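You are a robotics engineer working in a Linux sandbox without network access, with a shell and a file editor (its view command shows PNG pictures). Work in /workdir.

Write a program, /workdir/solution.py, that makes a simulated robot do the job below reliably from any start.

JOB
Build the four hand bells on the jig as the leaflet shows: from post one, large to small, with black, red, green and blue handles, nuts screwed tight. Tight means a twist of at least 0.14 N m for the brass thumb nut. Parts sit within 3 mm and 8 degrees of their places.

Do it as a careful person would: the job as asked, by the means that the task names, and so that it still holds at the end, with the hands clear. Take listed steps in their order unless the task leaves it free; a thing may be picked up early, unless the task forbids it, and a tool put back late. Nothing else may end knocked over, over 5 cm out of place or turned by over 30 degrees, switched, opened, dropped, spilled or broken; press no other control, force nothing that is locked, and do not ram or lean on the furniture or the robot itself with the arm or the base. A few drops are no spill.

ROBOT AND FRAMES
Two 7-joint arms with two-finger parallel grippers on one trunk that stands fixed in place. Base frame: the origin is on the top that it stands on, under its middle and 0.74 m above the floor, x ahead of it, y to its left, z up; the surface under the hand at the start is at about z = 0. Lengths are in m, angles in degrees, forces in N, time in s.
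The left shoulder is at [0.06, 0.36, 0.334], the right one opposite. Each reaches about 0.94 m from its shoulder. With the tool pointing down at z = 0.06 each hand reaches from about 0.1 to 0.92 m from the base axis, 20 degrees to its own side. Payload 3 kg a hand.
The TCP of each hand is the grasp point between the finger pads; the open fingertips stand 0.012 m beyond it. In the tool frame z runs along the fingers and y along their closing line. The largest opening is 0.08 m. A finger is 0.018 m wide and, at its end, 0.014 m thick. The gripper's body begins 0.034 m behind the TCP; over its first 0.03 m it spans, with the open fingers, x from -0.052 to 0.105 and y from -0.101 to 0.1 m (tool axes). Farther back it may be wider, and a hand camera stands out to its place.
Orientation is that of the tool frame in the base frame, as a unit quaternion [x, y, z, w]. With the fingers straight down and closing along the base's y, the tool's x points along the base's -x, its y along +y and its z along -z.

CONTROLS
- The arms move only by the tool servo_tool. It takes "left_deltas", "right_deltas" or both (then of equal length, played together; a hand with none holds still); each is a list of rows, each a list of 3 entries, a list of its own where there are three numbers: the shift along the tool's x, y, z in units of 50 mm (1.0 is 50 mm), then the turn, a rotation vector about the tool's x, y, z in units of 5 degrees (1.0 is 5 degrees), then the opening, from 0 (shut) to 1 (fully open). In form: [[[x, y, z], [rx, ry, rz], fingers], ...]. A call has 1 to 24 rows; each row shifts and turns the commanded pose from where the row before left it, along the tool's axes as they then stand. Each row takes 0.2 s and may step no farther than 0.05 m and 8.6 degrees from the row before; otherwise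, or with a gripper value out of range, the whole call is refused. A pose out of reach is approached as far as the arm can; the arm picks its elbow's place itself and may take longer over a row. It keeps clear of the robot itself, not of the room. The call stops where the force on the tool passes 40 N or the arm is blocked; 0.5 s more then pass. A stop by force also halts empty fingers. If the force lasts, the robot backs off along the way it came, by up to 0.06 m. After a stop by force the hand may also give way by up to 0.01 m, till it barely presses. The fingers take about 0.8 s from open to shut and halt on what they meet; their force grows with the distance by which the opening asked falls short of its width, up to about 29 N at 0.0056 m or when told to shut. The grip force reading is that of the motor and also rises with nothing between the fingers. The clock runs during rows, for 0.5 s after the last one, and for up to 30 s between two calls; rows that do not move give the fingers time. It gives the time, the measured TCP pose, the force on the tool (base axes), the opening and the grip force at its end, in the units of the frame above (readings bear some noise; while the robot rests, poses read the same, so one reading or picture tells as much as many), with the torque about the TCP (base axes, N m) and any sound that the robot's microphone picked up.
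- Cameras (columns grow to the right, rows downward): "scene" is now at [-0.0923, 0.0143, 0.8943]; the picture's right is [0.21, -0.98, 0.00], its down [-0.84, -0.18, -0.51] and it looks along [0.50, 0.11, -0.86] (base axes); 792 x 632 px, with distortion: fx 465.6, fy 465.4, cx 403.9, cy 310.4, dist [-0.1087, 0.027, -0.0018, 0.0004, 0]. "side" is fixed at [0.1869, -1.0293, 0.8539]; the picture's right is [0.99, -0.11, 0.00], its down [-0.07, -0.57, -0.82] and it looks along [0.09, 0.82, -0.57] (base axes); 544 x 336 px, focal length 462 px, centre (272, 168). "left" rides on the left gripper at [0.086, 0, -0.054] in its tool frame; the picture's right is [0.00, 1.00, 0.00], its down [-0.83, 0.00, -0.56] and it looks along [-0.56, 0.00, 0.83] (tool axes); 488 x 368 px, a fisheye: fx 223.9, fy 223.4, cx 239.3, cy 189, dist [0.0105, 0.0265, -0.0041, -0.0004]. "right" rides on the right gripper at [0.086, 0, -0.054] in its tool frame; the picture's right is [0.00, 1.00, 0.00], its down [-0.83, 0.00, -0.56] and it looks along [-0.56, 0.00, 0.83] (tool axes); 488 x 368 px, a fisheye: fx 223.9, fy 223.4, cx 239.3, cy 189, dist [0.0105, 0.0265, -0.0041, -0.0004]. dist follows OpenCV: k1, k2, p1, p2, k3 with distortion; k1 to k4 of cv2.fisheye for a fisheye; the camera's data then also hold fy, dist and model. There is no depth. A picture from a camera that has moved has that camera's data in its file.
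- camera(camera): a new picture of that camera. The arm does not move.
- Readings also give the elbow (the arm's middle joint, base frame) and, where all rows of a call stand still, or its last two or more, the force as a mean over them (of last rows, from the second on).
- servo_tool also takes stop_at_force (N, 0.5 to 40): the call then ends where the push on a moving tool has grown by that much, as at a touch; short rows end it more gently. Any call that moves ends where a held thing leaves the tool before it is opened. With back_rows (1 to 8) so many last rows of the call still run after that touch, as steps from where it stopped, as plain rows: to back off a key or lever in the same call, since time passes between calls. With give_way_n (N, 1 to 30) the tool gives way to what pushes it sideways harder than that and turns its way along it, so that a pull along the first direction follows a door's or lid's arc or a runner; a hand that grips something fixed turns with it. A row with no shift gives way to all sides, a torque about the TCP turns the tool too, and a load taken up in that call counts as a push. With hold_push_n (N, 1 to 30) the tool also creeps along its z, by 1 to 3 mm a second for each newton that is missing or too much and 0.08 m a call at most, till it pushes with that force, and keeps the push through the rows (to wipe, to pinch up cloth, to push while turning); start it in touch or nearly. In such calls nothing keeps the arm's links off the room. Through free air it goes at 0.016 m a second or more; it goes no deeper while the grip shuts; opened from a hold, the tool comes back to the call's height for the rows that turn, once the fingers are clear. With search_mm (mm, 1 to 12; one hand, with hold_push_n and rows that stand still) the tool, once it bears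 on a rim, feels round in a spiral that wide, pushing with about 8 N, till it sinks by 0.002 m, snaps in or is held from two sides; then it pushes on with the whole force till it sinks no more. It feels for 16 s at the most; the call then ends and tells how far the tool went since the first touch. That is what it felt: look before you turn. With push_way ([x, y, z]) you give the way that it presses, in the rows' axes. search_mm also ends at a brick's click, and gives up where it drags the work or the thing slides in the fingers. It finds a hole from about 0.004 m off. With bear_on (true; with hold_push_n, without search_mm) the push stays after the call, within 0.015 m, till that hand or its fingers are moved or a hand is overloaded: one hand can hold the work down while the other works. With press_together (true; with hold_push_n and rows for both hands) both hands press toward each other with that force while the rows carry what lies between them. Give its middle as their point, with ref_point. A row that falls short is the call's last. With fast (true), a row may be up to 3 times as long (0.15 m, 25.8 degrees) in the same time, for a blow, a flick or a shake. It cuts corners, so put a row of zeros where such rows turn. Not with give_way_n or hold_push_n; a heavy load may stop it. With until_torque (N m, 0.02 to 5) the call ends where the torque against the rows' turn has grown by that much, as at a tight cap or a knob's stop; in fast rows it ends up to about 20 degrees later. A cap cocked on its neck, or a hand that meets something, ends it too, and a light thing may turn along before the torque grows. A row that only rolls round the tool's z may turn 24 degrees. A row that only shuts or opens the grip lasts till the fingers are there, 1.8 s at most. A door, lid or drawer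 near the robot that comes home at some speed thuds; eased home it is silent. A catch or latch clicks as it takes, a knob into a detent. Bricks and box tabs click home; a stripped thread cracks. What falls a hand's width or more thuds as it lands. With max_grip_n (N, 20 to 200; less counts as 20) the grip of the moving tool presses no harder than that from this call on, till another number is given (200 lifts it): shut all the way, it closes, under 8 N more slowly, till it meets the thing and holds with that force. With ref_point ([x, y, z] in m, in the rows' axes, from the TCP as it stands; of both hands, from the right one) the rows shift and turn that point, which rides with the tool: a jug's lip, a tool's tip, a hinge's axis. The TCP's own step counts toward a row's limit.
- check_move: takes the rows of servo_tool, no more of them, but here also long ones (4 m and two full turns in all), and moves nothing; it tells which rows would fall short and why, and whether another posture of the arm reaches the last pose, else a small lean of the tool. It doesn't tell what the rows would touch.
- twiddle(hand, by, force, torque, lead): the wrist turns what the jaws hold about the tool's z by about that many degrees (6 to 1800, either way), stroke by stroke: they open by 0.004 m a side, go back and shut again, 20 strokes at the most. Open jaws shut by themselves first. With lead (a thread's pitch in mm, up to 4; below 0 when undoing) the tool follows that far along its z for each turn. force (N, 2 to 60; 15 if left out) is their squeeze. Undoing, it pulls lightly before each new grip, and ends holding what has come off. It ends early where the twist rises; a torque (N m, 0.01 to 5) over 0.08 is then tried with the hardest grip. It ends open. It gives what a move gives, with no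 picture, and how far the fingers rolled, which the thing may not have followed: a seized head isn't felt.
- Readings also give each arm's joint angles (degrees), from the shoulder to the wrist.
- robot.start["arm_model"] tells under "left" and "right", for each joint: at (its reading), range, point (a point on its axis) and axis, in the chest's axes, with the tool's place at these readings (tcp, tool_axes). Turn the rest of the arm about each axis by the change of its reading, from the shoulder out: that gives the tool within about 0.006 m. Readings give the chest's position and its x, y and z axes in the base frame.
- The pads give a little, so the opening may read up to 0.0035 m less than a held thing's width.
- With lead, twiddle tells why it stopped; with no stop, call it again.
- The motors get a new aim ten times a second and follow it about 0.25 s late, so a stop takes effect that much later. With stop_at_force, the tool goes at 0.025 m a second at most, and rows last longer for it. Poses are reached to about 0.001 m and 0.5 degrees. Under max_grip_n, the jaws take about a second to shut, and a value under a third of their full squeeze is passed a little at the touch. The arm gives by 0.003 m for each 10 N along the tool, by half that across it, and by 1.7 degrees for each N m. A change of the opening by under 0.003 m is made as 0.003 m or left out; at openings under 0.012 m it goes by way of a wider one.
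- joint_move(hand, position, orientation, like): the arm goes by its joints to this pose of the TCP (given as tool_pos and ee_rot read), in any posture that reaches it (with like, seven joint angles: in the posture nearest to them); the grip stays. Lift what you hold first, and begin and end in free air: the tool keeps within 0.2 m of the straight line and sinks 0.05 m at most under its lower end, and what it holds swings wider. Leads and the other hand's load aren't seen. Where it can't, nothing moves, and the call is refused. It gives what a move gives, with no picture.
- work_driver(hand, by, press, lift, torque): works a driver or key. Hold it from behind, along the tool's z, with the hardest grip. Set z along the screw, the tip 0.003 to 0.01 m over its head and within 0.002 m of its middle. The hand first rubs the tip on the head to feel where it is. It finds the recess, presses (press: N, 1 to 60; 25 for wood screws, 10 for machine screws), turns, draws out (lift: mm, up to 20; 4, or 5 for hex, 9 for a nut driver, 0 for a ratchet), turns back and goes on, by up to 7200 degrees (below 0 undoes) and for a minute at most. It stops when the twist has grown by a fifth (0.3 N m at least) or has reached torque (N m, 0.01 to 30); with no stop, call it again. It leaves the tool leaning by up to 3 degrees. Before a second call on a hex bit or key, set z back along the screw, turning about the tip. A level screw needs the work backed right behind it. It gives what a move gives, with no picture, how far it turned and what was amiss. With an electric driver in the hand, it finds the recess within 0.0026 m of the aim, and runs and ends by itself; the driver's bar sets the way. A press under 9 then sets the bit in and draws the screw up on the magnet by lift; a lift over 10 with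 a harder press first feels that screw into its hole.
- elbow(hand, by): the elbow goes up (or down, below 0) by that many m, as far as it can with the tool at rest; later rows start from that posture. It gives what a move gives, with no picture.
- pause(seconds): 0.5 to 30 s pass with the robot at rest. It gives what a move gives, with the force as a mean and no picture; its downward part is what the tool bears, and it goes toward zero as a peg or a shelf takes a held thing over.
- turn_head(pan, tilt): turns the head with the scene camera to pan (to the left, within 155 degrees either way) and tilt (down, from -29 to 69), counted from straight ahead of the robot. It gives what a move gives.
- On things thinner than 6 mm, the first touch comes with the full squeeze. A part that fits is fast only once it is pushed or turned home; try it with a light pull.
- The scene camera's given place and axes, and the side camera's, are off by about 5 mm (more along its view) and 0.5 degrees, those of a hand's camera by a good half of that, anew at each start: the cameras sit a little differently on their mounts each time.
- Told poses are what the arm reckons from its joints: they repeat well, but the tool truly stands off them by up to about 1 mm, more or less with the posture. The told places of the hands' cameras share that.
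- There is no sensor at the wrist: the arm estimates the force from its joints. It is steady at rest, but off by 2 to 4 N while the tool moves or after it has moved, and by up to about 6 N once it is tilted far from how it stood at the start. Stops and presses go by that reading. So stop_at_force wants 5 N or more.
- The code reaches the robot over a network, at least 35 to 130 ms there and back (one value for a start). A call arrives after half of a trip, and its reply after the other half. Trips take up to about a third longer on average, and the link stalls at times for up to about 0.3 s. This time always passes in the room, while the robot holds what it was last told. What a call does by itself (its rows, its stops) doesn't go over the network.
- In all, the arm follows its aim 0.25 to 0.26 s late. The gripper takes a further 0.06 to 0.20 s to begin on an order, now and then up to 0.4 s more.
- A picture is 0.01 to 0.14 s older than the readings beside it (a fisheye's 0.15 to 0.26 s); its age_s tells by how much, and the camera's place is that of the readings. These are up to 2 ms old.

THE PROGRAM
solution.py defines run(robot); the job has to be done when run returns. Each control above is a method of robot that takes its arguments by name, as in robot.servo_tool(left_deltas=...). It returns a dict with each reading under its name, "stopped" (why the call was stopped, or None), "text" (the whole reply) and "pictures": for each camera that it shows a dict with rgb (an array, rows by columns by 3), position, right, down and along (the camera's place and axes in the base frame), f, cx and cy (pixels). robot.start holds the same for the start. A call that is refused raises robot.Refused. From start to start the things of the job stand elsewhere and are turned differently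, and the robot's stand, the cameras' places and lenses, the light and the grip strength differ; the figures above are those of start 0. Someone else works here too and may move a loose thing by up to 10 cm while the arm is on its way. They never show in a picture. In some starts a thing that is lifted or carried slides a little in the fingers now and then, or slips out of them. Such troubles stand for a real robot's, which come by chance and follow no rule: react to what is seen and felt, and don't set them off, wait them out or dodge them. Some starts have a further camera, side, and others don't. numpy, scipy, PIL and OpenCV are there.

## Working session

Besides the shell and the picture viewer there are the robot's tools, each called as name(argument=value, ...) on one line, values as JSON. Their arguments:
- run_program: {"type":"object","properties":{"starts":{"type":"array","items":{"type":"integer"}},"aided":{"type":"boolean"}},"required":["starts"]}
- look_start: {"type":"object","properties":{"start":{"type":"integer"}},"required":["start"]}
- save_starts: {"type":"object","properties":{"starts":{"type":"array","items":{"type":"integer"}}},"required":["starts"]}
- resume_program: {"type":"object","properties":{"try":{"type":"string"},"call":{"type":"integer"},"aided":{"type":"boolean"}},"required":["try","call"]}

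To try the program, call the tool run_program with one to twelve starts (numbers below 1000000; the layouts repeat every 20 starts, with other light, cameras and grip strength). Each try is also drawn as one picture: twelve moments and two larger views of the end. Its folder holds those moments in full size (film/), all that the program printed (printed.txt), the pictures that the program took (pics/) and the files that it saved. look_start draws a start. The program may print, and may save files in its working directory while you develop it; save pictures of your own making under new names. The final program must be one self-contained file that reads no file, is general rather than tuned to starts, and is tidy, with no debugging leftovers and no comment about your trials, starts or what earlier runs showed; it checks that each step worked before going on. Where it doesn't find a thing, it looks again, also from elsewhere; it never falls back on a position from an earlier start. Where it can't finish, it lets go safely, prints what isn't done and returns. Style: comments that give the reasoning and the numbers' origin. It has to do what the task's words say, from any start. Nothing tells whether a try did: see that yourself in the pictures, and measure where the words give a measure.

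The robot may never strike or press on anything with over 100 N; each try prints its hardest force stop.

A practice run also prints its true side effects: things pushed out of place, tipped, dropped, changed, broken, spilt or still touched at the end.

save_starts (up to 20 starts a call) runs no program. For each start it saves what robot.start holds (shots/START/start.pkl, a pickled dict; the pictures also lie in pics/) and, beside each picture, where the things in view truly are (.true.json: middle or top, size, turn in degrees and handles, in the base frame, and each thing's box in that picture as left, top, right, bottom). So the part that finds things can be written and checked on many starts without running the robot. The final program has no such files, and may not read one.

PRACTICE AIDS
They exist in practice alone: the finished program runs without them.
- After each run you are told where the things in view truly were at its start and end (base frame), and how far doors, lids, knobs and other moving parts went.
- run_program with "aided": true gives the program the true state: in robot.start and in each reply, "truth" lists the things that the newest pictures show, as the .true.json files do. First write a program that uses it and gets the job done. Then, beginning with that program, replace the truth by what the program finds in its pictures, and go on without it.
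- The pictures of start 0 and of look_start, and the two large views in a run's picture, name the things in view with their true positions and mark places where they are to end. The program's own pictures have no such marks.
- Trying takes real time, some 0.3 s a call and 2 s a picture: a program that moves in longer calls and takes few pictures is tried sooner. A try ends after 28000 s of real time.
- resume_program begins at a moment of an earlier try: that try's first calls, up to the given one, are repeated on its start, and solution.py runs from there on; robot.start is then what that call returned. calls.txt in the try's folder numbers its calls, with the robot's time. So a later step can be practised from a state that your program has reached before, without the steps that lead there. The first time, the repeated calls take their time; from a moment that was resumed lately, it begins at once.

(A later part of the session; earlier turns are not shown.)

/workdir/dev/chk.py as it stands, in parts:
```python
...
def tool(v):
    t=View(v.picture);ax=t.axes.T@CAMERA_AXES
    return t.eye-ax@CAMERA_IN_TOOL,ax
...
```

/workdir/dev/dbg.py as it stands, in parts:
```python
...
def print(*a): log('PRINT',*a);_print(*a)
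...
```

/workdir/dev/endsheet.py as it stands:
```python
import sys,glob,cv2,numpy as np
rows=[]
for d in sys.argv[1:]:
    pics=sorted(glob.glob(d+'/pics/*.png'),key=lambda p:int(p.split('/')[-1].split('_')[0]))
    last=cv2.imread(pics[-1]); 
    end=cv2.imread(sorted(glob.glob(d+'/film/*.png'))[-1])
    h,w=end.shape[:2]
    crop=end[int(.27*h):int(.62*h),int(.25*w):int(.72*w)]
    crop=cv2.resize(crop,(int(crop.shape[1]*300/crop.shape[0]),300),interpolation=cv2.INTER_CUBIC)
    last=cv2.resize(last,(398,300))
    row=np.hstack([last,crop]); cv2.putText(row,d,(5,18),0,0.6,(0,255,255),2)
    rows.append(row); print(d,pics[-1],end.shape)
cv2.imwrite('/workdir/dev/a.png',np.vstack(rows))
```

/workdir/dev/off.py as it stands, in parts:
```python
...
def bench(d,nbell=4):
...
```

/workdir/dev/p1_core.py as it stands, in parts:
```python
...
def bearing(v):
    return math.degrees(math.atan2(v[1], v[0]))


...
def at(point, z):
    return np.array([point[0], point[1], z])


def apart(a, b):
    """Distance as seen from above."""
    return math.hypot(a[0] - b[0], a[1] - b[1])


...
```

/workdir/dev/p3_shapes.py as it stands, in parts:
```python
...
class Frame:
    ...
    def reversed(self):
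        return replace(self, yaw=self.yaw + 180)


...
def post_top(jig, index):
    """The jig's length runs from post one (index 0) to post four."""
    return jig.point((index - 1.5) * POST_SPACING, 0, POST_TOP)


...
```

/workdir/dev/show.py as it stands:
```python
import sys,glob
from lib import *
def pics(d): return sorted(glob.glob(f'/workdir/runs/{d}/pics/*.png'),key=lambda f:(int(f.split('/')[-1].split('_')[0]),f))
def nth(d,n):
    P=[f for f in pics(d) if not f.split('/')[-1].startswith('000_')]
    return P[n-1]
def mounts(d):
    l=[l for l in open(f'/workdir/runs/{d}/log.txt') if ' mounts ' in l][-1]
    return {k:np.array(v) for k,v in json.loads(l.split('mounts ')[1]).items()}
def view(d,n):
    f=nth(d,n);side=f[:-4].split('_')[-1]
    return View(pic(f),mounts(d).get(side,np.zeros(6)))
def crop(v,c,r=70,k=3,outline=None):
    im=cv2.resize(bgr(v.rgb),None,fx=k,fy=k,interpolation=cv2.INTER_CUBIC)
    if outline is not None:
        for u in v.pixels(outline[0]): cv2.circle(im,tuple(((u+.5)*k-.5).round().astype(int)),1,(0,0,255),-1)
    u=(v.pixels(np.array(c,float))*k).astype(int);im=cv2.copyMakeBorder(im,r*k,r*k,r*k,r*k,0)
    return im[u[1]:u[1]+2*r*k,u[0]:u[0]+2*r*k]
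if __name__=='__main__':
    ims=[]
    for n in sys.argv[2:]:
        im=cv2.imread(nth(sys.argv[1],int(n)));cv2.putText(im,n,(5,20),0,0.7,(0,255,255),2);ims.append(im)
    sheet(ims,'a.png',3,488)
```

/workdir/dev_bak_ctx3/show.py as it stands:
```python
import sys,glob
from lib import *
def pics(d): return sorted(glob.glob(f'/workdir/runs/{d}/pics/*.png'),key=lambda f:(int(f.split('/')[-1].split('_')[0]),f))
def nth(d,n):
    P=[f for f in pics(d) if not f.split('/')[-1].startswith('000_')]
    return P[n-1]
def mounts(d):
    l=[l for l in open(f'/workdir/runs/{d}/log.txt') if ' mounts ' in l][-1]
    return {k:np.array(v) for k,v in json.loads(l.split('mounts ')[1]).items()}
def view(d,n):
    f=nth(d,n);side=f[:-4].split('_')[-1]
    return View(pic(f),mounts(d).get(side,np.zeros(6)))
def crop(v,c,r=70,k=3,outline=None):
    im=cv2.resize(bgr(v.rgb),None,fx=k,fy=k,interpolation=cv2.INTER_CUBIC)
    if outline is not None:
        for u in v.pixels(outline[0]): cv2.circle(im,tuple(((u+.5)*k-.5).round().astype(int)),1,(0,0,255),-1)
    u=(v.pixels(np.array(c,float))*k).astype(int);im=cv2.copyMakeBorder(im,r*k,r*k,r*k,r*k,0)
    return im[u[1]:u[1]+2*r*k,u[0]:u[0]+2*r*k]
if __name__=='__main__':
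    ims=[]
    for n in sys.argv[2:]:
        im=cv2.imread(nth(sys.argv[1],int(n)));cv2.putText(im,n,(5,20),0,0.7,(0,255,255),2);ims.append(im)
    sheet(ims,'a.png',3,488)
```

run_program(starts=[154,156,150,141,155])

```text
start 154: the program ran to its end; ended at 2381 s after 1048 calls; force stops 0; side effects: none; picture: runs/052_start154/film.png
truly, at the start (base frame, m): hand bell jig middle [0.217, 0.185, 0.035], turned 87.0 degrees; clapper rod middle [0.43, 0.57, 0.078], turned -90.0 degrees; bell cup middle [0.35, 0.447, 0.031], turned 90.0 degrees; copper ferrule middle [0.343, -0.062, 0.011], turned -92.0 degrees; black bell handle middle [0.419, -0.057, 0.032], turned 100.0 degrees; clapper rod middle [0.43, 0.52, 0.078], turned -90.0 degrees; bell cup middle [0.24, 0.547, 0.029], turned -15.0 degrees; copper ferrule middle [0.348, -0.097, 0.011], turned -15.0 degrees; red bell handle middle [0.206, -0.03, 0.026], turned 96.0 degrees; clapper rod middle [0.43, 0.47, 0.078], turned -90.0 degrees; bell cup middle [0.36, 0.566, 0.027], turned 57.0 degrees; copper ferrule middle [0.304, -0.129, 0.011], turned 172.0 degrees; green bell handle middle [0.395, -0.2, 0.032], turned 90.0 degrees; clapper rod middle [0.43, 0.42, 0.078], turned -90.0 degrees; bell cup middle [0.253, 0.453, 0.025], turned -42.0 degrees; copper ferrule middle [0.32, -0.171, 0.011], turned 15.0 degrees
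truly, at the end (base frame, m): hand bell jig middle [0.217, 0.185, 0.035], turned 87.0 degrees; bell cup middle [0.211, 0.068, 0.05], turned 37.0 degrees; copper ferrule middle [0.214, 0.146, 0.08], turned -31.0 degrees; black bell handle middle [0.211, 0.069, 0.111], turned -94.0 degrees; clapper rod middle [0.219, 0.224, 0.102], turned -8.0 degrees; bell cup middle [0.215, 0.146, 0.052], turned -124.0 degrees; copper ferrule middle [0.211, 0.068, 0.08], turned -158.0 degrees; red bell handle middle [0.216, 0.146, 0.111], turned 162.0 degrees; clapper rod middle [0.215, 0.146, 0.102], turned -8.0 degrees; bell cup middle [0.218, 0.224, 0.054], turned -108.0 degrees; copper ferrule middle [0.218, 0.224, 0.08], turned 166.0 degrees; green bell handle middle [0.219, 0.223, 0.111], turned 118.0 degrees; clapper rod middle [0.211, 0.068, 0.102], turned -7.0 degrees; bell cup middle [0.223, 0.302, 0.056], turned -13.0 degrees; copper ferrule middle [0.222, 0.301, 0.08], turned -150.0 degrees; blue bell handle middle [0.223, 0.301, 0.111], turned 138.0 degrees
Setback: the left arm was stopped: stopped in row 6 (left hand): the held thing left the tool; the commanded pose is now the measured one
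Setback: the right arm was stopped: stopped (right hand): the held thing left the tool; the commanded pose is now the measured one
Setback: the right arm was stopped: stopped in row 5 (right hand): the held thing left the tool; the commanded pose is now the measured one
All four bells are built and their nuts are tight.

start 156: the program ran to its end; ended at 2446 s after 1171 calls; force stops 0; side effects: none; picture: runs/052_start156/film.png
truly, at the start (base frame, m): hand bell jig middle [0.214, 0.103, 0.035], turned 130.0 degrees; clapper rod middle [0.43, 0.47, 0.078], turned -90.0 degrees; bell cup middle [0.35, 0.32, 0.031], turned -109.0 degrees; copper ferrule middle [0.301, -0.14, 0.011], turned 127.0 degrees; black bell handle middle [0.421, -0.181, 0.032], turned -24.0 degrees; clapper rod middle [0.43, 0.42, 0.078], turned -90.0 degrees; bell cup middle [0.238, 0.463, 0.029], turned -95.0 degrees; copper ferrule middle [0.333, -0.185, 0.011], turned -70.0 degrees; red bell handle middle [0.402, -0.093, 0.026], turned 120.0 degrees; clapper rod middle [0.43, 0.37, 0.078], turned -90.0 degrees; bell cup middle [0.375, 0.41, 0.027], turned 19.0 degrees; copper ferrule middle [0.287, -0.27, 0.011], turned 151.0 degrees; green bell handle middle [0.284, -0.35, 0.026], turned -131.0 degrees; clapper rod middle [0.43, 0.32, 0.078], turned -90.0 degrees; bell cup middle [0.241, 0.327, 0.025], turned 135.0 degrees; copper ferrule middle [0.342, -0.288, 0.011], turned 123.0 degrees
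truly, at the end (base frame, m): hand bell jig middle [0.214, 0.103, 0.035], turned 130.0 degrees; clapper rod middle [0.14, 0.193, 0.102], turned -145.0 degrees; bell cup middle [0.289, 0.013, 0.05], turned -65.0 degrees; copper ferrule middle [0.238, 0.073, 0.08], turned 120.0 degrees; black bell handle middle [0.288, 0.012, 0.111], turned -153.0 degrees; clapper rod middle [0.189, 0.133, 0.102], turned -55.0 degrees; bell cup middle [0.239, 0.072, 0.052], turned -54.0 degrees; copper ferrule middle [0.288, 0.013, 0.08], turned -141.0 degrees; red bell handle middle [0.239, 0.072, 0.111], turned -170.0 degrees; clapper rod middle [0.239, 0.073, 0.102], turned -55.0 degrees; bell cup middle [0.188, 0.133, 0.054], turned -55.0 degrees; green bell handle middle [0.19, 0.133, 0.111], turned 18.0 degrees; clapper rod middle [0.288, 0.013, 0.102], turned -145.0 degrees; bell cup middle [0.139, 0.193, 0.056], turned 160.0 degrees; blue bell handle middle [0.14, 0.193, 0.111], turned -135.0 degrees; brass thumb nut middle [0.288, 0.013, 0.149], turned 22.0 degrees
Setback: the green handle does not go in place
Setback: the green handle does not go in place
Setback: the green handle does not go in place
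All four bells are built and their nuts are tight.

start 150: the program ran to its end; ended at 2300 s after 1015 calls; force stops 0; side effects: none; picture: runs/052_start150/film.png
truly, at the start (base frame, m): hand bell jig middle [0.225, 0.089, 0.035], turned -64.0 degrees; clapper rod middle [0.43, 0.47, 0.078], turned -90.0 degrees; bell cup middle [0.343, 0.373, 0.031], turned -163.0 degrees; copper ferrule middle [0.312, -0.127, 0.011], turned 39.0 degrees; black bell handle middle [0.235, -0.202, 0.032], turned -95.0 degrees; clapper rod middle [0.43, 0.42, 0.078], turned -90.0 degrees; bell cup middle [0.253, 0.415, 0.029], turned -14.0 degrees; copper ferrule middle [0.325, -0.196, 0.011], turned 90.0 degrees; red bell handle middle [0.395, -0.144, 0.032], turned 90.0 degrees; clapper rod middle [0.43, 0.37, 0.078], turned -90.0 degrees; bell cup middle [0.348, 0.463, 0.027], turned -114.0 degrees; copper ferrule middle [0.337, -0.281, 0.011], turned -14.0 degrees; green bell handle middle [0.382, -0.294, 0.032], turned 164.0 degrees; clapper rod middle [0.43, 0.32, 0.078], turned -90.0 degrees; bell cup middle [0.26, 0.347, 0.025], turned 90.0 degrees; copper ferrule middle [0.295, -0.289, 0.011], turned 160.0 degrees
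truly, at the end (base frame, m): hand bell jig middle [0.225, 0.089, 0.035], turned -64.0 degrees; clapper rod middle [0.277, -0.016, 0.102], turned 111.0 degrees; bell cup middle [0.173, 0.194, 0.05], turned -154.0 degrees; copper ferrule middle [0.172, 0.194, 0.08], turned -83.0 degrees; black bell handle middle [0.173, 0.193, 0.111], turned -109.0 degrees; clapper rod middle [0.242, 0.054, 0.102], turned -158.0 degrees; bell cup middle [0.207, 0.124, 0.052], turned -41.0 degrees; copper ferrule middle [0.242, 0.053, 0.08], turned 41.0 degrees; red bell handle middle [0.209, 0.124, 0.111], turned 125.0 degrees; clapper rod middle [0.208, 0.124, 0.102], turned -68.0 degrees; bell cup middle [0.242, 0.054, 0.054], turned -168.0 degrees; copper ferrule middle [0.277, -0.017, 0.08], turned 140.0 degrees; green bell handle middle [0.242, 0.053, 0.111], turned 41.0 degrees; clapper rod middle [0.173, 0.194, 0.102], turned -68.0 degrees; bell cup middle [0.276, -0.016, 0.056], turned 10.0 degrees; copper ferrule middle [0.209, 0.124, 0.08], turned -95.0 degrees
Setback: the large cup is not where it was seen
All four bells are built and their nuts are tight.

start 141: the program ran to its end; ended at 2219 s after 972 calls; force stops 0; side effects: none; picture: runs/052_start141/film.png
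truly, at the start (base frame, m): hand bell jig middle [0.295, 0.19, 0.035], turned -90.0 degrees; clapper rod middle [0.412, 0.558, 0.078], turned -92.0 degrees; bell cup middle [0.322, 0.456, 0.031], turned 123.0 degrees; copper ferrule middle [0.321, -0.088, 0.011], turned -154.0 degrees; black bell handle middle [0.301, -0.249, 0.026], turned -109.0 degrees; clapper rod middle [0.41, 0.508, 0.078], turned -92.0 degrees; bell cup middle [0.241, 0.537, 0.029], turned 88.0 degrees; copper ferrule middle [0.319, -0.122, 0.011], turned -180.0 degrees; red bell handle middle [0.446, -0.105, 0.032], turned -32.0 degrees; clapper rod middle [0.408, 0.458, 0.078], turned -92.0 degrees; bell cup middle [0.31, 0.555, 0.027], turned 6.0 degrees; copper ferrule middle [0.206, -0.15, 0.005], turned 46.0 degrees; green bell handle middle [0.438, -0.248, 0.026], turned -168.0 degrees; clapper rod middle [0.406, 0.408, 0.078], turned -92.0 degrees; bell cup middle [0.237, 0.441, 0.025], turned 88.0 degrees; copper ferrule middle [0.417, 0.006, 0.005], turned 173.0 degrees
truly, at the end (base frame, m): hand bell jig middle [0.295, 0.19, 0.035], turned -90.0 degrees; bell cup middle [0.294, 0.307, 0.05], turned 94.0 degrees; copper ferrule middle [0.296, 0.152, 0.08], turned 94.0 degrees; black bell handle middle [0.296, 0.307, 0.111], turned -58.0 degrees; bell cup middle [0.295, 0.229, 0.052], turned -10.0 degrees; copper ferrule middle [0.296, 0.307, 0.08], turned 148.0 degrees; red bell handle middle [0.295, 0.23, 0.111], turned -132.0 degrees; clapper rod middle [0.295, 0.229, 0.102], turned -95.0 degrees; bell cup middle [0.295, 0.151, 0.054], turned -44.0 degrees; copper ferrule middle [0.296, 0.073, 0.08], turned 91.0 degrees; green bell handle middle [0.296, 0.152, 0.111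], turned 12.0 degrees; clapper rod middle [0.295, 0.307, 0.102], turned -3.0 degrees; bell cup middle [0.295, 0.073, 0.056], turned 48.0 degrees; copper ferrule middle [0.295, 0.229, 0.08], turned 125.0 degrees; blue bell handle middle [0.296, 0.073, 0.111], turned -66.0 degrees; brass thumb nut middle [0.295, 0.229, 0.149], turned 177.0 degrees
Setback: the fingers closed to 0.0 mm on the largest cup
All four bells are built and their nuts are tight.

start 155: the program ran to its end; ended at 2529 s after 1122 calls; force stops 0; side effects: none; picture: runs/052_start155/film.png
truly, at the start (base frame, m): hand bell jig middle [0.248, 0.097, 0.035], turned 106.0 degrees; clapper rod middle [0.439, 0.471, 0.078], turned -101.0 degrees; bell cup middle [0.347, 0.344, 0.031], turned 126.0 degrees; copper ferrule middle [0.288, -0.137, 0.011], turned -99.0 degrees; black bell handle middle [0.39, -0.155, 0.032], turned -129.0 degrees; clapper rod middle [0.43, 0.422, 0.078], turned -101.0 degrees; bell cup middle [0.267, 0.478, 0.029], turned 79.0 degrees; copper ferrule middle [0.295, -0.19, 0.011], turned 101.0 degrees; red bell handle middle [0.403, -0.094, 0.026], turned 1.0 degrees; clapper rod middle [0.42, 0.373, 0.078], turned -101.0 degrees; bell cup middle [0.356, 0.461, 0.027], turned 79.0 degrees; copper ferrule middle [0.204, -0.129, 0.005], turned -172.0 degrees; green bell handle middle [0.369, -0.325, 0.032], turned 40.0 degrees; clapper rod middle [0.41, 0.324, 0.078], turned -101.0 degrees; bell cup middle [0.257, 0.367, 0.025], turned -1.0 degrees; copper ferrule middle [0.289, -0.308, 0.011], turned -38.0 degrees
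truly, at the end (base frame, m): hand bell jig middle [0.248, 0.097, 0.035], turned 106.0 degrees; clapper rod middle [0.217, 0.21, 0.102], turned -170.0 degrees; bell cup middle [0.279, -0.015, 0.05], turned -19.0 degrees; copper ferrule middle [0.217, 0.209, 0.08], turned 45.0 degrees; black bell handle middle [0.28, -0.015, 0.111], turned 112.0 degrees; clapper rod middle [0.238, 0.135, 0.102], turned -79.0 degrees; bell cup middle [0.258, 0.06, 0.052], turned 60.0 degrees; copper ferrule middle [0.238, 0.135, 0.08], turned -39.0 degrees; red bell handle middle [0.259, 0.059, 0.111], turned -72.0 degrees; clapper rod middle [0.258, 0.06, 0.102], turned 11.0 degrees; bell cup middle [0.238, 0.134, 0.054], turned 3.0 degrees; copper ferrule middle [0.28, -0.015, 0.08], turned -68.0 degrees; green bell handle middle [0.237, 0.135, 0.111], turned 101.0 degrees; clapper rod middle [0.279, -0.016, 0.102], turned -169.0 degrees; bell cup middle [0.217, 0.209, 0.056], turned 94.0 degrees; copper ferrule middle [0.258, 0.06, 0.08], turned 39.0 degrees
Setback: the right arm was stopped: stopped in row 5 (right hand): the held thing left the tool; the commanded pose is now the measured one
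Setback: the right arm was stopped: stopped (right hand): the held thing left the tool; the commanded pose is now the measured one
All four bells are built and their nuts are tight.
```

```bash
cd /workdir/runs; python ../dev/endsheet.py 052_start154 052_start156 052_start150 052_start141 052_start155; grep -c twiddle 052_*/calls.txt; grep -n "log(" ../solution.py
```

```text
052_start154 052_start154/pics/1103_right.png (400, 640, 3)
052_start156 052_start156/pics/1227_right.png (400, 640, 3)
052_start150 052_start150/pics/1070_right.png (400, 640, 3)
052_start141 052_start141/pics/1027_right.png (400, 640, 3)
052_start155 052_start155/pics/1181_right.png (400, 640, 3)
052_start141/calls.txt:12
052_start150/calls.txt:12
052_start154/calls.txt:12
052_start155/calls.txt:12
052_start156/calls.txt:12
210:        logs = np.log(cv2.GaussianBlur(self.rgb, (0, 0), 0.7) + 8)
1047:    return light > math.log(0.38)
```

View /workdir/dev/a.png

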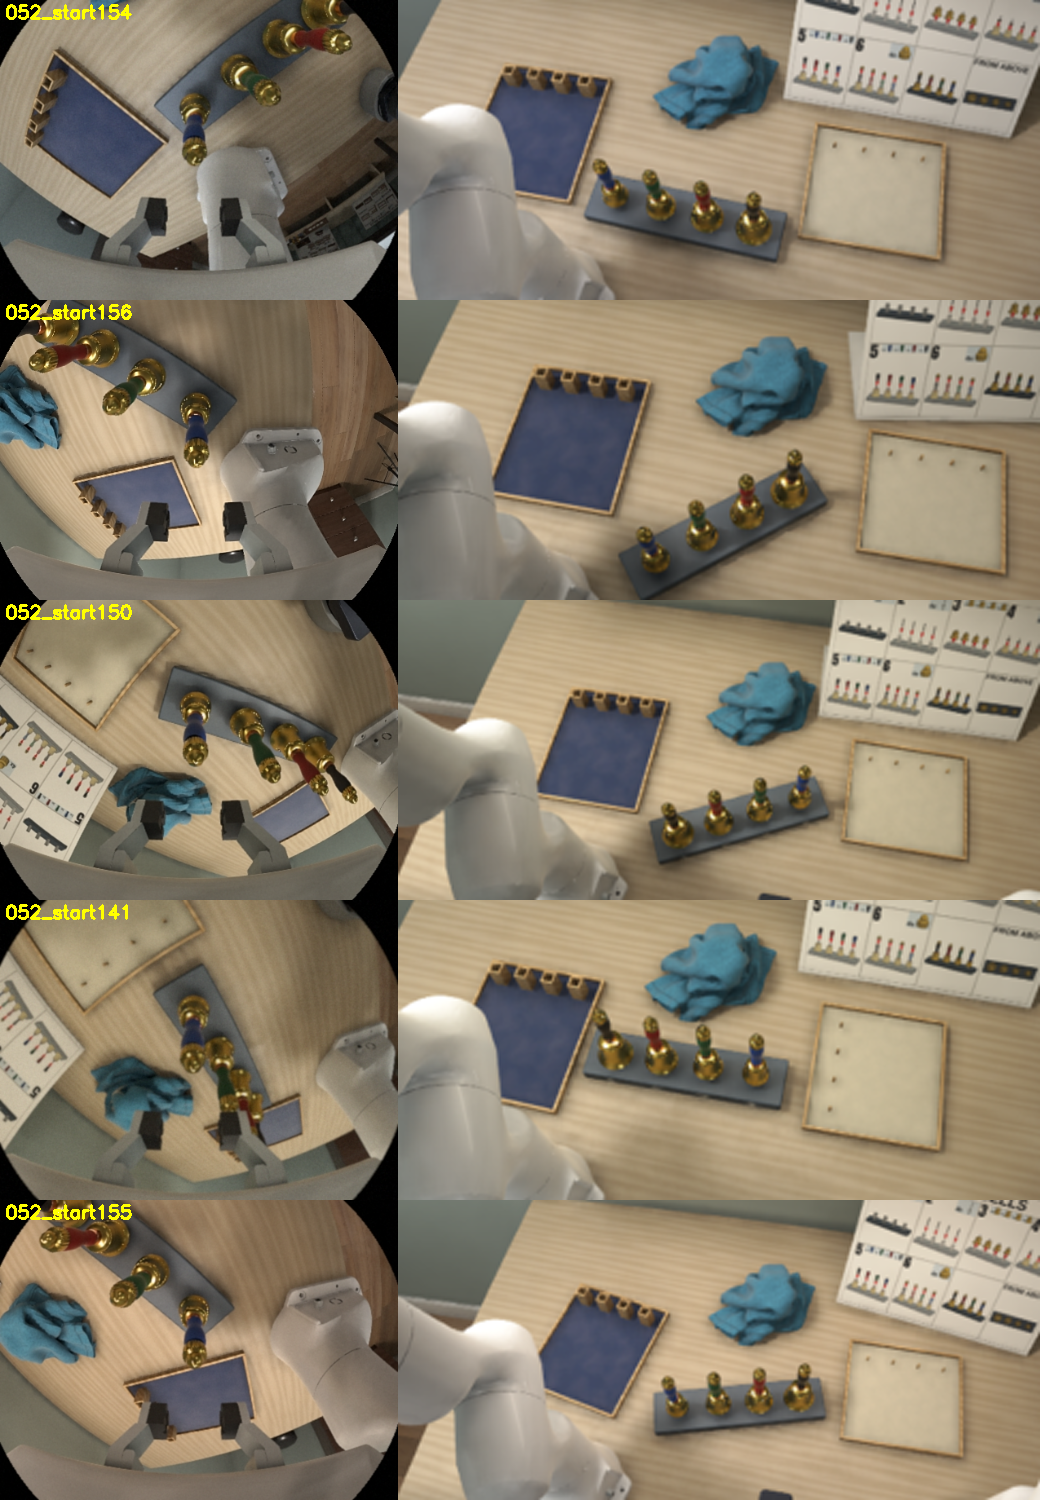

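```bash
cd /workdir/dev; cat > h156.py <<'E'
from off import *
from chk import tool
d='052_start156';b=bench(d)
if apart(post_top(b.jig,3),(0.139,0.193))>0.05: b.jig=b.jig.reversed()
ims=[]
for n in range(95,len(pics(d))-6):
    v=b.V(n);p,ax=tool(v);pitch=math.degrees(math.asin(ax[2,0]))
    if apart(p,post_top(b.jig,2))<0.045 and 0.19<p[2]<0.215:
        print(n,p.round(3),round(bearing(-ax[:,0])),round(pitch))
        im=cv2.resize(crop(v,at((p+post_top(b.jig,2))/2,0.16),70,4),(380,380));cv2.putText(im,str(n),(5,20),0,0.7,(0,255,255),2);ims.append(im)
ims=ims[:8]
while len(ims)%4: ims.append(ims[0]*0)
cv2.imwrite('a.png',np.vstack([np.hstack(ims[i:i+4]) for i in range(0,len(ims),4)]))
E
python h156.py
```

```text
95 [0.2  0.14 0.21] 40 0
99 [0.2  0.15 0.2 ] 45 15
100 [0.2  0.14 0.2 ] 45 15
```

View /workdir/dev/a.png

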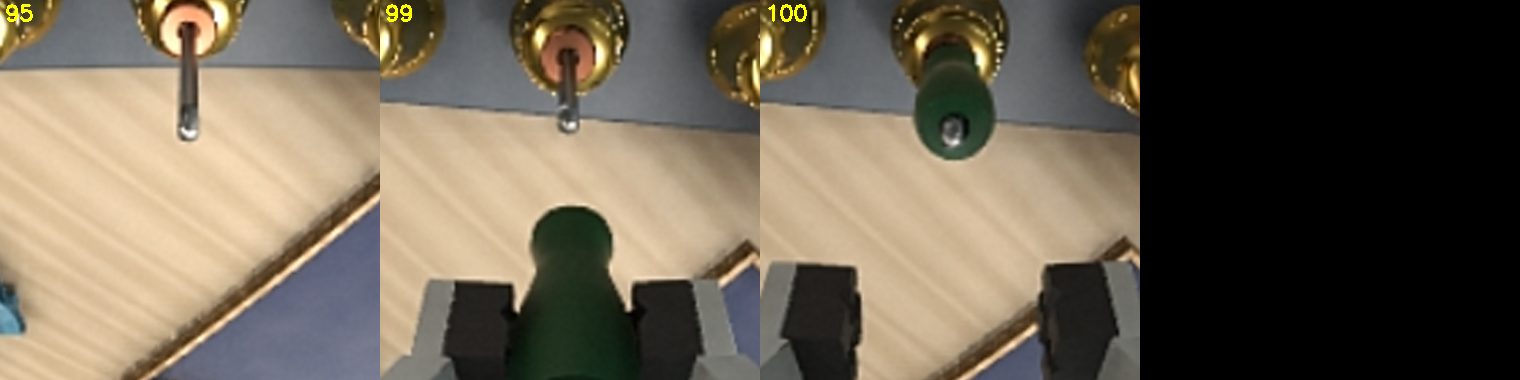

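```bash
cd /workdir/dev; sed -i 's/range(95,len(pics(d))-6)/range(80,101)/; s/0.19<p\[2\]<0.215/0.18<p[2]<0.215/' h156.py; python h156.py
```

```text
91 [0.19 0.15 0.2 ] 90 -15
92 [0.17 0.14 0.2 ] 165 -15
93 [0.18 0.15 0.2 ] 120 -15
94 [0.18 0.12 0.21] -141 0
95 [0.2  0.14 0.21] 40 0
99 [0.2  0.15 0.2 ] 45 15
100 [0.2  0.14 0.2 ] 45 15
```

View /workdir/dev/a.png

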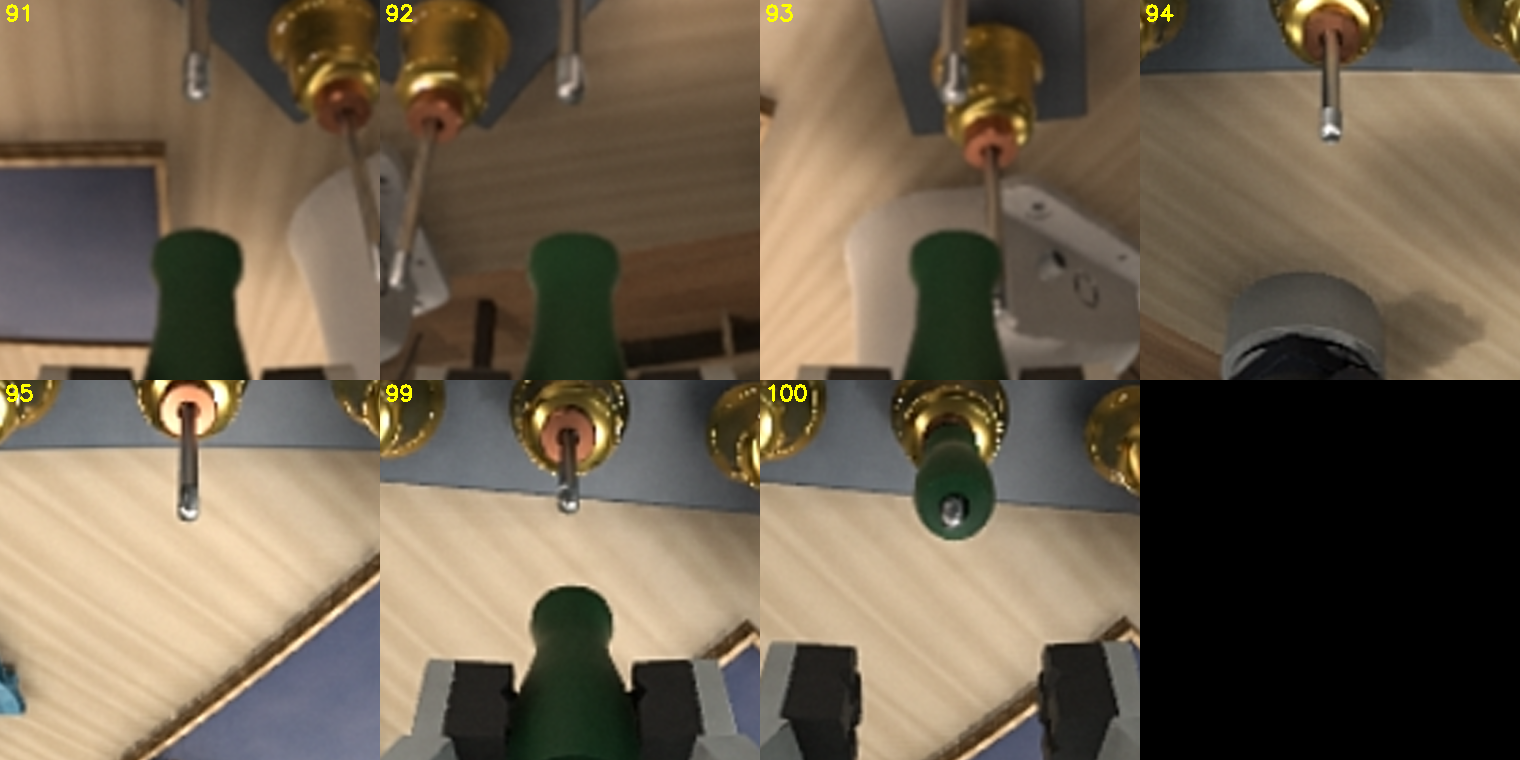

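run_program(starts=[142,148,153,157,158])

```text
start 142: the program ran to its end; ended at 2003 s after 866 calls; force stops 0; side effects: none; picture: runs/053_start142/film.png
truly, at the start (base frame, m): hand bell jig middle [0.295, 0.19, 0.035], turned -90.0 degrees; clapper rod middle [0.43, 0.57, 0.078], turned -90.0 degrees; bell cup middle [0.35, 0.447, 0.031], turned 90.0 degrees; copper ferrule middle [0.349, -0.082, 0.011], turned -128.0 degrees; black bell handle middle [0.366, -0.165, 0.032], turned 11.0 degrees; clapper rod middle [0.43, 0.52, 0.078], turned -90.0 degrees; bell cup middle [0.285, 0.552, 0.029], turned -4.0 degrees; copper ferrule middle [0.357, -0.02, 0.011], turned -171.0 degrees; red bell handle middle [0.395, -0.044, 0.032], turned 90.0 degrees; clapper rod middle [0.43, 0.47, 0.078], turned -90.0 degrees; bell cup middle [0.371, 0.532, 0.027], turned 131.0 degrees; copper ferrule middle [0.42, -0.199, 0.011], turned -134.0 degrees; green bell handle middle [0.205, -0.15, 0.026], turned 93.0 degrees; clapper rod middle [0.43, 0.42, 0.078], turned -90.0 degrees; bell cup middle [0.232, 0.44, 0.025], turned -57.0 degrees; copper ferrule middle [0.367, -0.222, 0.011], turned -165.0 degrees
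truly, at the end (base frame, m): hand bell jig middle [0.295, 0.19, 0.035], turned -90.0 degrees; clapper rod middle [0.295, 0.073, 0.102], turned -95.0 degrees; bell cup middle [0.295, 0.307, 0.05], turned 17.0 degrees; copper ferrule middle [0.294, 0.307, 0.08], turned -81.0 degrees; black bell handle middle [0.294, 0.307, 0.111], turned 63.0 degrees; clapper rod middle [0.295, 0.151, 0.102], turned -5.0 degrees; bell cup middle [0.295, 0.229, 0.052], turned -111.0 degrees; copper ferrule middle [0.295, 0.072, 0.08], turned -17.0 degrees; red bell handle middle [0.295, 0.23, 0.111], turned -105.0 degrees; clapper rod middle [0.295, 0.229, 0.102], turned -5.0 degrees; bell cup middle [0.295, 0.152, 0.054], turned 139.0 degrees; green bell handle middle [0.295, 0.152, 0.111], turned -66.0 degrees; clapper rod middle [0.295, 0.307, 0.102], turned -5.0 degrees; bell cup middle [0.295, 0.073, 0.056], turned -102.0 degrees; blue bell handle middle [0.295, 0.072, 0.111], turned 146.0 degrees; brass thumb nut middle [0.295, 0.073, 0.149], turned -105.0 degrees
All four bells are built and their nuts are tight.

start 148: the program ran to its end; ended at 2570 s after 1146 calls; force stops 0; side effects: none; picture: runs/053_start148/film.png
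truly, at the start (base frame, m): hand bell jig middle [0.233, 0.096, 0.035], turned 105.0 degrees; clapper rod middle [0.43, 0.47, 0.078], turned -90.0 degrees; bell cup middle [0.35, 0.347, 0.031], turned 90.0 degrees; copper ferrule middle [0.359, -0.081, 0.005], turned 36.0 degrees; black bell handle middle [0.41, -0.276, 0.032], turned -23.0 degrees; clapper rod middle [0.43, 0.42, 0.078], turned -90.0 degrees; bell cup middle [0.26, 0.443, 0.029], turned 90.0 degrees; copper ferrule middle [0.338, -0.197, 0.011], turned 23.0 degrees; red bell handle middle [0.25, -0.288, 0.032], turned -12.0 degrees; clapper rod middle [0.43, 0.37, 0.078], turned -90.0 degrees; bell cup middle [0.35, 0.443, 0.027], turned 90.0 degrees; copper ferrule middle [0.204, -0.278, 0.005], turned 113.0 degrees; green bell handle middle [0.359, -0.351, 0.026], turned 133.0 degrees; clapper rod middle [0.43, 0.32, 0.078], turned -90.0 degrees; bell cup middle [0.252, 0.364, 0.025], turned -46.0 degrees; copper ferrule middle [0.358, -0.258, 0.011], turned -14.0 degrees
truly, at the end (base frame, m): hand bell jig middle [0.233, 0.096, 0.035], turned 105.0 degrees; clapper rod middle [0.203, 0.209, 0.102], turned -169.0 degrees; bell cup middle [0.263, -0.017, 0.05], turned 68.0 degrees; copper ferrule middle [0.243, 0.059, 0.08], turned 61.0 degrees; black bell handle middle [0.264, -0.017, 0.111], turned 50.0 degrees; clapper rod middle [0.223, 0.134, 0.102], turned -80.0 degrees; bell cup middle [0.243, 0.059, 0.052], turned 34.0 degrees; copper ferrule middle [0.223, 0.135, 0.08], turned -53.0 degrees; red bell handle middle [0.242, 0.059, 0.111], turned 70.0 degrees; clapper rod middle [0.243, 0.058, 0.102], turned -80.0 degrees; bell cup middle [0.223, 0.134, 0.054], turned 50.0 degrees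; copper ferrule middle [0.202, 0.21, 0.08], turned 56.0 degrees; green bell handle middle [0.224, 0.135, 0.111], turned -19.0 degrees; clapper rod middle [0.263, -0.017, 0.102], turned 10.0 degrees; bell cup middle [0.203, 0.21, 0.056], turned -34.0 degrees; copper ferrule middle [0.264, -0.017, 0.08], turned -113.0 degrees
Setback: the left arm was stopped: stopped in row 4 (left hand): the held thing left the tool; the commanded pose is now the measured one
Setback: the small cup is not where it was seen
Setback: the left arm was stopped: stopped in row 4 (left hand): the held thing left the tool; the commanded pose is now the measured one
Setback: the left arm was stopped: stopped in row 6 (left hand): the held thing left the tool; the commanded pose is now the measured one
All four bells are built and their nuts are tight.

start 153: the program ran to its end; ended at 2744 s after 1229 calls; force stops 0; side effects: none; picture: runs/053_start153/film.png
truly, at the start (base frame, m): hand bell jig middle [0.213, 0.096, 0.035], turned -123.0 degrees; clapper rod middle [0.428, 0.468, 0.078], turned -91.0 degrees; bell cup middle [0.347, 0.346, 0.031], turned 89.0 degrees; copper ferrule middle [0.325, -0.144, 0.011], turned 90.0 degrees; black bell handle middle [0.332, -0.351, 0.026], turned 121.0 degrees; clapper rod middle [0.428, 0.418, 0.078], turned -91.0 degrees; bell cup middle [0.271, 0.472, 0.029], turned -33.0 degrees; copper ferrule middle [0.325, -0.196, 0.011], turned 90.0 degrees; red bell handle middle [0.424, -0.095, 0.026], turned -38.0 degrees; clapper rod middle [0.427, 0.368, 0.078], turned -91.0 degrees; bell cup middle [0.348, 0.442, 0.027], turned 89.0 degrees; copper ferrule middle [0.335, -0.282, 0.011], turned -72.0 degrees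; green bell handle middle [0.42, -0.325, 0.032], turned -5.0 degrees; clapper rod middle [0.426, 0.318, 0.078], turned -91.0 degrees; bell cup middle [0.257, 0.348, 0.025], turned 89.0 degrees; copper ferrule middle [0.269, -0.248, 0.011], turned 64.0 degrees
truly, at the end (base frame, m): hand bell jig middle [0.213, 0.096, 0.035], turned -123.0 degrees; clapper rod middle [0.15, -0.002, 0.102], turned -127.0 degrees; bell cup middle [0.276, 0.194, 0.05], turned 85.0 degrees; black bell handle middle [0.276, 0.194, 0.111], turned -94.0 degrees; clapper rod middle [0.192, 0.063, 0.102], turned 53.0 degrees; bell cup middle [0.235, 0.129, 0.052], turned -156.0 degrees; red bell handle middle [0.234, 0.13, 0.111], turned -76.0 degrees; clapper rod middle [0.234, 0.129, 0.102], turned -37.0 degrees; bell cup middle [0.192, 0.064, 0.054], turned -50.0 degrees; green bell handle middle [0.193, 0.063, 0.111], turned -16.0 degrees; clapper rod middle [0.276, 0.195, 0.102], turned -38.0 degrees; bell cup middle [0.15, -0.002, 0.056], turned 114.0 degrees; blue bell handle middle [0.149, -0.003, 0.111], turned 6.0 degrees; brass thumb nut middle [0.234, 0.129, 0.149], turned -66.0 degrees; brass thumb nut middle [0.276, 0.195, 0.149], turned 69.0 degrees; brass thumb nut middle [0.192, 0.063, 0.149], turned 170.0 degrees
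Setback: the right arm was stopped: stopped in row 7 (right hand): the held thing left the tool; the commanded pose is now the measured one
Setback: the right arm was stopped: stopped (right hand): the held thing left the tool; the commanded pose is now the measured one
Setback: the right arm was stopped: stopped in row 5 (right hand): the held thing left the tool; the commanded pose is now the measured one
Setback: the left arm was stopped: stopped in row 5 (left hand): the held thing left the tool; the commanded pose is now the measured one
All four bells are built and their nuts are tight.

start 157: the program ran to its end; ended at 2274 s after 1003 calls; force stops 0; side effects: none; picture: runs/053_start157/film.png
truly, at the start (base frame, m): hand bell jig middle [0.331, 0.193, 0.035], turned 90.0 degrees; clapper rod middle [0.43, 0.57, 0.078], turned -90.0 degrees; bell cup middle [0.35, 0.447, 0.031], turned 90.0 degrees; copper ferrule middle [0.346, -0.093, 0.011], turned 85.0 degrees; black bell handle middle [0.383, -0.143, 0.032], turned 26.0 degrees; clapper rod middle [0.43, 0.52, 0.078], turned -90.0 degrees; bell cup middle [0.26, 0.543, 0.029], turned 90.0 degrees; copper ferrule middle [0.272, -0.023, 0.011], turned -47.0 degrees; red bell handle middle [0.411, -0.05, 0.032], turned -42.0 degrees; clapper rod middle [0.43, 0.47, 0.078], turned -90.0 degrees; bell cup middle [0.35, 0.543, 0.027], turned 90.0 degrees; copper ferrule middle [0.411, 0.006, 0.005], turned -110.0 degrees; green bell handle middle [0.326, -0.143, 0.032], turned 91.0 degrees; clapper rod middle [0.43, 0.42, 0.078], turned -90.0 degrees; bell cup middle [0.279, 0.473, 0.025], turned -171.0 degrees; copper ferrule middle [0.445, -0.23, 0.005], turned 0.0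 degrees
truly, at the end (base frame, m): hand bell jig middle [0.331, 0.193, 0.035], turned 90.0 degrees; clapper rod middle [0.332, 0.31, 0.102], turned -94.0 degrees; bell cup middle [0.33, 0.075, 0.05], turned 40.0 degrees; black bell handle middle [0.331, 0.077, 0.111], turned 71.0 degrees; clapper rod middle [0.331, 0.232, 0.102], turned -5.0 degrees; bell cup middle [0.331, 0.154, 0.052], turned 93.0 degrees; copper ferrule middle [0.33, 0.077, 0.08], turned 83.0 degrees; red bell handle middle [0.332, 0.154, 0.111], turned 141.0 degrees; clapper rod middle [0.331, 0.154, 0.102], turned -5.0 degrees; bell cup middle [0.33, 0.233, 0.054], turned -129.0 degrees; copper ferrule middle [0.33, 0.232, 0.08], turned -69.0 degrees; green bell handle middle [0.331, 0.231, 0.111], turned 172.0 degrees; clapper rod middle [0.33, 0.076, 0.102], turned -5.0 degrees; bell cup middle [0.332, 0.31, 0.056], turned -168.0 degrees; blue bell handle middle [0.332, 0.309, 0.111], turned -115.0 degrees; brass thumb nut middle [0.331, 0.232, 0.149], turned 23.0 degrees
Setback: the right arm was stopped: stopped (right hand): the held thing left the tool; the commanded pose is now the measured one
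Setback: the right arm was stopped: stopped in row 4 (right hand): the held thing left the tool; the commanded pose is now the measured one
All four bells are built and their nuts are tight.

start 158: the program ran to its end; ended at 2070 s after 905 calls; force stops 0; side effects: none; picture: runs/053_start158/film.png
truly, at the start (base frame, m): hand bell jig middle [0.26, 0.201, 0.035], turned 85.0 degrees; clapper rod middle [0.43, 0.57, 0.078], turned -90.0 degrees; bell cup middle [0.35, 0.447, 0.031], turned 90.0 degrees; copper ferrule middle [0.351, -0.034, 0.011], turned -141.0 degrees; black bell handle middle [0.307, -0.117, 0.032], turned 85.0 degrees; clapper rod middle [0.43, 0.52, 0.078], turned -90.0 degrees; bell cup middle [0.26, 0.543, 0.029], turned 90.0 degrees; copper ferrule middle [0.345, -0.081, 0.011], turned 19.0 degrees; red bell handle middle [0.257, -0.249, 0.026], turned -84.0 degrees; clapper rod middle [0.43, 0.47, 0.078], turned -90.0 degrees; bell cup middle [0.332, 0.576, 0.027], turned 90.0 degrees; copper ferrule middle [0.363, -0.154, 0.011], turned -177.0 degrees; green bell handle middle [0.377, -0.186, 0.032], turned 174.0 degrees; clapper rod middle [0.43, 0.42, 0.078], turned -90.0 degrees; bell cup middle [0.247, 0.442, 0.025], turned -27.0 degrees; copper ferrule middle [0.399, -0.225, 0.011], turned 175.0 degrees
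truly, at the end (base frame, m): hand bell jig middle [0.26, 0.201, 0.035], turned 85.0 degrees; clapper rod middle [0.269, 0.318, 0.102], turned -100.0 degrees; bell cup middle [0.251, 0.085, 0.05], turned 48.0 degrees; copper ferrule middle [0.251, 0.085, 0.08], turned 118.0 degrees; black bell handle middle [0.251, 0.085, 0.111], turned 74.0 degrees; clapper rod middle [0.263, 0.24, 0.102], turned -10.0 degrees; bell cup middle [0.257, 0.162, 0.052], turned -34.0 degrees; copper ferrule middle [0.263, 0.241, 0.08], turned -22.0 degrees; red bell handle middle [0.256, 0.163, 0.111], turned -140.0 degrees; clapper rod middle [0.257, 0.162, 0.102], turned -10.0 degrees; bell cup middle [0.264, 0.24, 0.054], turned -20.0 degrees; copper ferrule middle [0.257, 0.162, 0.08], turned 122.0 degrees; green bell handle middle [0.264, 0.241, 0.111], turned -157.0 degrees; clapper rod middle [0.25, 0.084, 0.102], turned 171.0 degrees; bell cup middle [0.27, 0.317, 0.056], turned -35.0 degrees; copper ferrule middle [0.269, 0.317, 0.08], turned -66.0 degrees
All four bells are built and their nuts are tight.
```

```bash
cd /workdir/runs; python ../dev/endsheet.py 053_start142 053_start148 053_start153 053_start157 053_start158; grep -c twiddle 053_*/calls.txt; md5sum ../solution.py 05[23]_*/solution.py; grep -nE "open\(|truth|pickle|import os|imwrite|start [0-9]|trial" ../solution.py; awk 'length>120' ../solution.py; wc -l ../solution.py; for d in 05[23]_*; do echo $d $(grep -c "left the tool" $d/printed.txt); done
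```

```text
053_start142 053_start142/pics/918_right.png (400, 640, 3)
053_start148 053_start148/pics/1204_right.png (400, 640, 3)
053_start153 053_start153/pics/1289_right.png (400, 640, 3)
053_start157 053_start157/pics/1056_right.png (400, 640, 3)
053_start158 053_start158/pics/956_right.png (400, 640, 3)
053_start142/calls.txt:12
053_start148/calls.txt:12
053_start153/calls.txt:12
053_start157/calls.txt:12
053_start158/calls.txt:12
bdf8860b305c64e4ae8c356f576b9fc4  ../solution.py
bdf8860b305c64e4ae8c356f576b9fc4  052_start141/solution.py
bdf8860b305c64e4ae8c356f576b9fc4  052_start150/solution.py
bdf8860b305c64e4ae8c356f576b9fc4  052_start154/solution.py
bdf8860b305c64e4ae8c356f576b9fc4  052_start155/solution.py
bdf8860b305c64e4ae8c356f576b9fc4  052_start156/solution.py
bdf8860b305c64e4ae8c356f576b9fc4  053_start142/solution.py
bdf8860b305c64e4ae8c356f576b9fc4  053_start148/solution.py
bdf8860b305c64e4ae8c356f576b9fc4  053_start153/solution.py
bdf8860b305c64e4ae8c356f576b9fc4  053_start157/solution.py
bdf8860b305c64e4ae8c356f576b9fc4  053_start158/solution.py
1024:        return [at(spot, table.floor_under(spot)) for spot in spots if table.is_open(spot)]
1068:            if table.is_open(spot := at(spot, 0)):
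1332:    def is_open(self, point):
1342:        return self.is_open(part.middle) and off_jig > 0.6 * part.shape.radius_at(part.shape.height / 2)
1906:            if not self.remoteness(spot) and self.is_open(spot) and all(apart(spot, other) > 0.025 for other in spots):
2213 ../solution.py
052_start141 0
052_start150 0
052_start154 3
052_start155 2
052_start156 0
053_start142 0
053_start148 3
053_start153 4
053_start157 2
053_start158 0
```

View /workdir/dev/a.png

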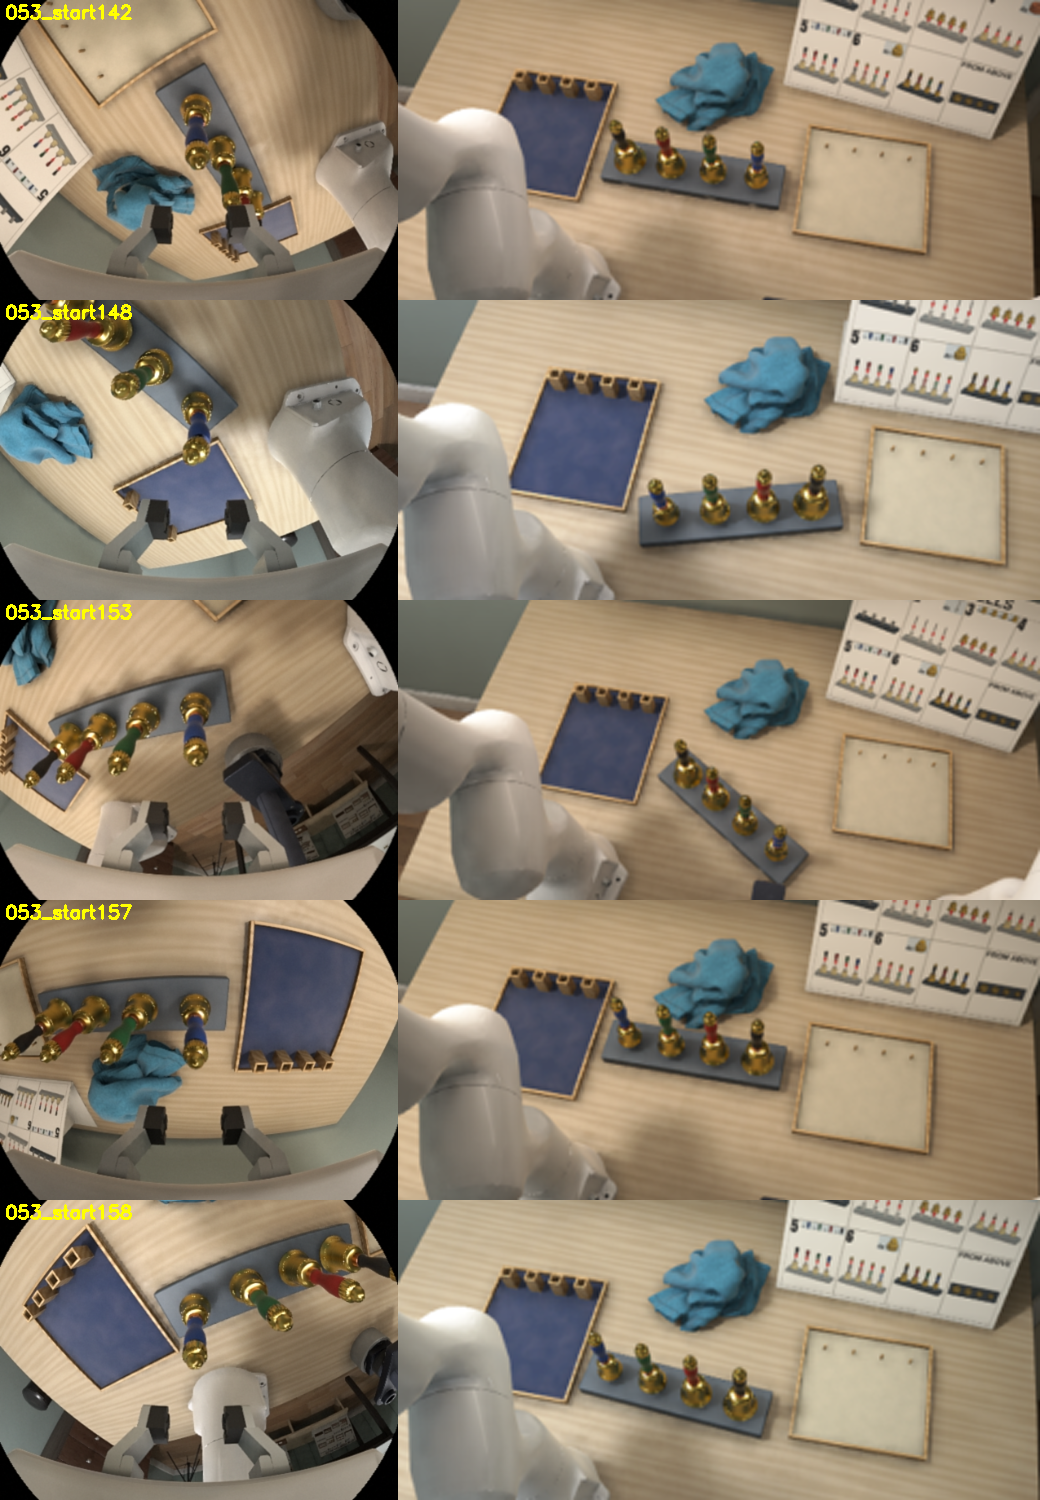

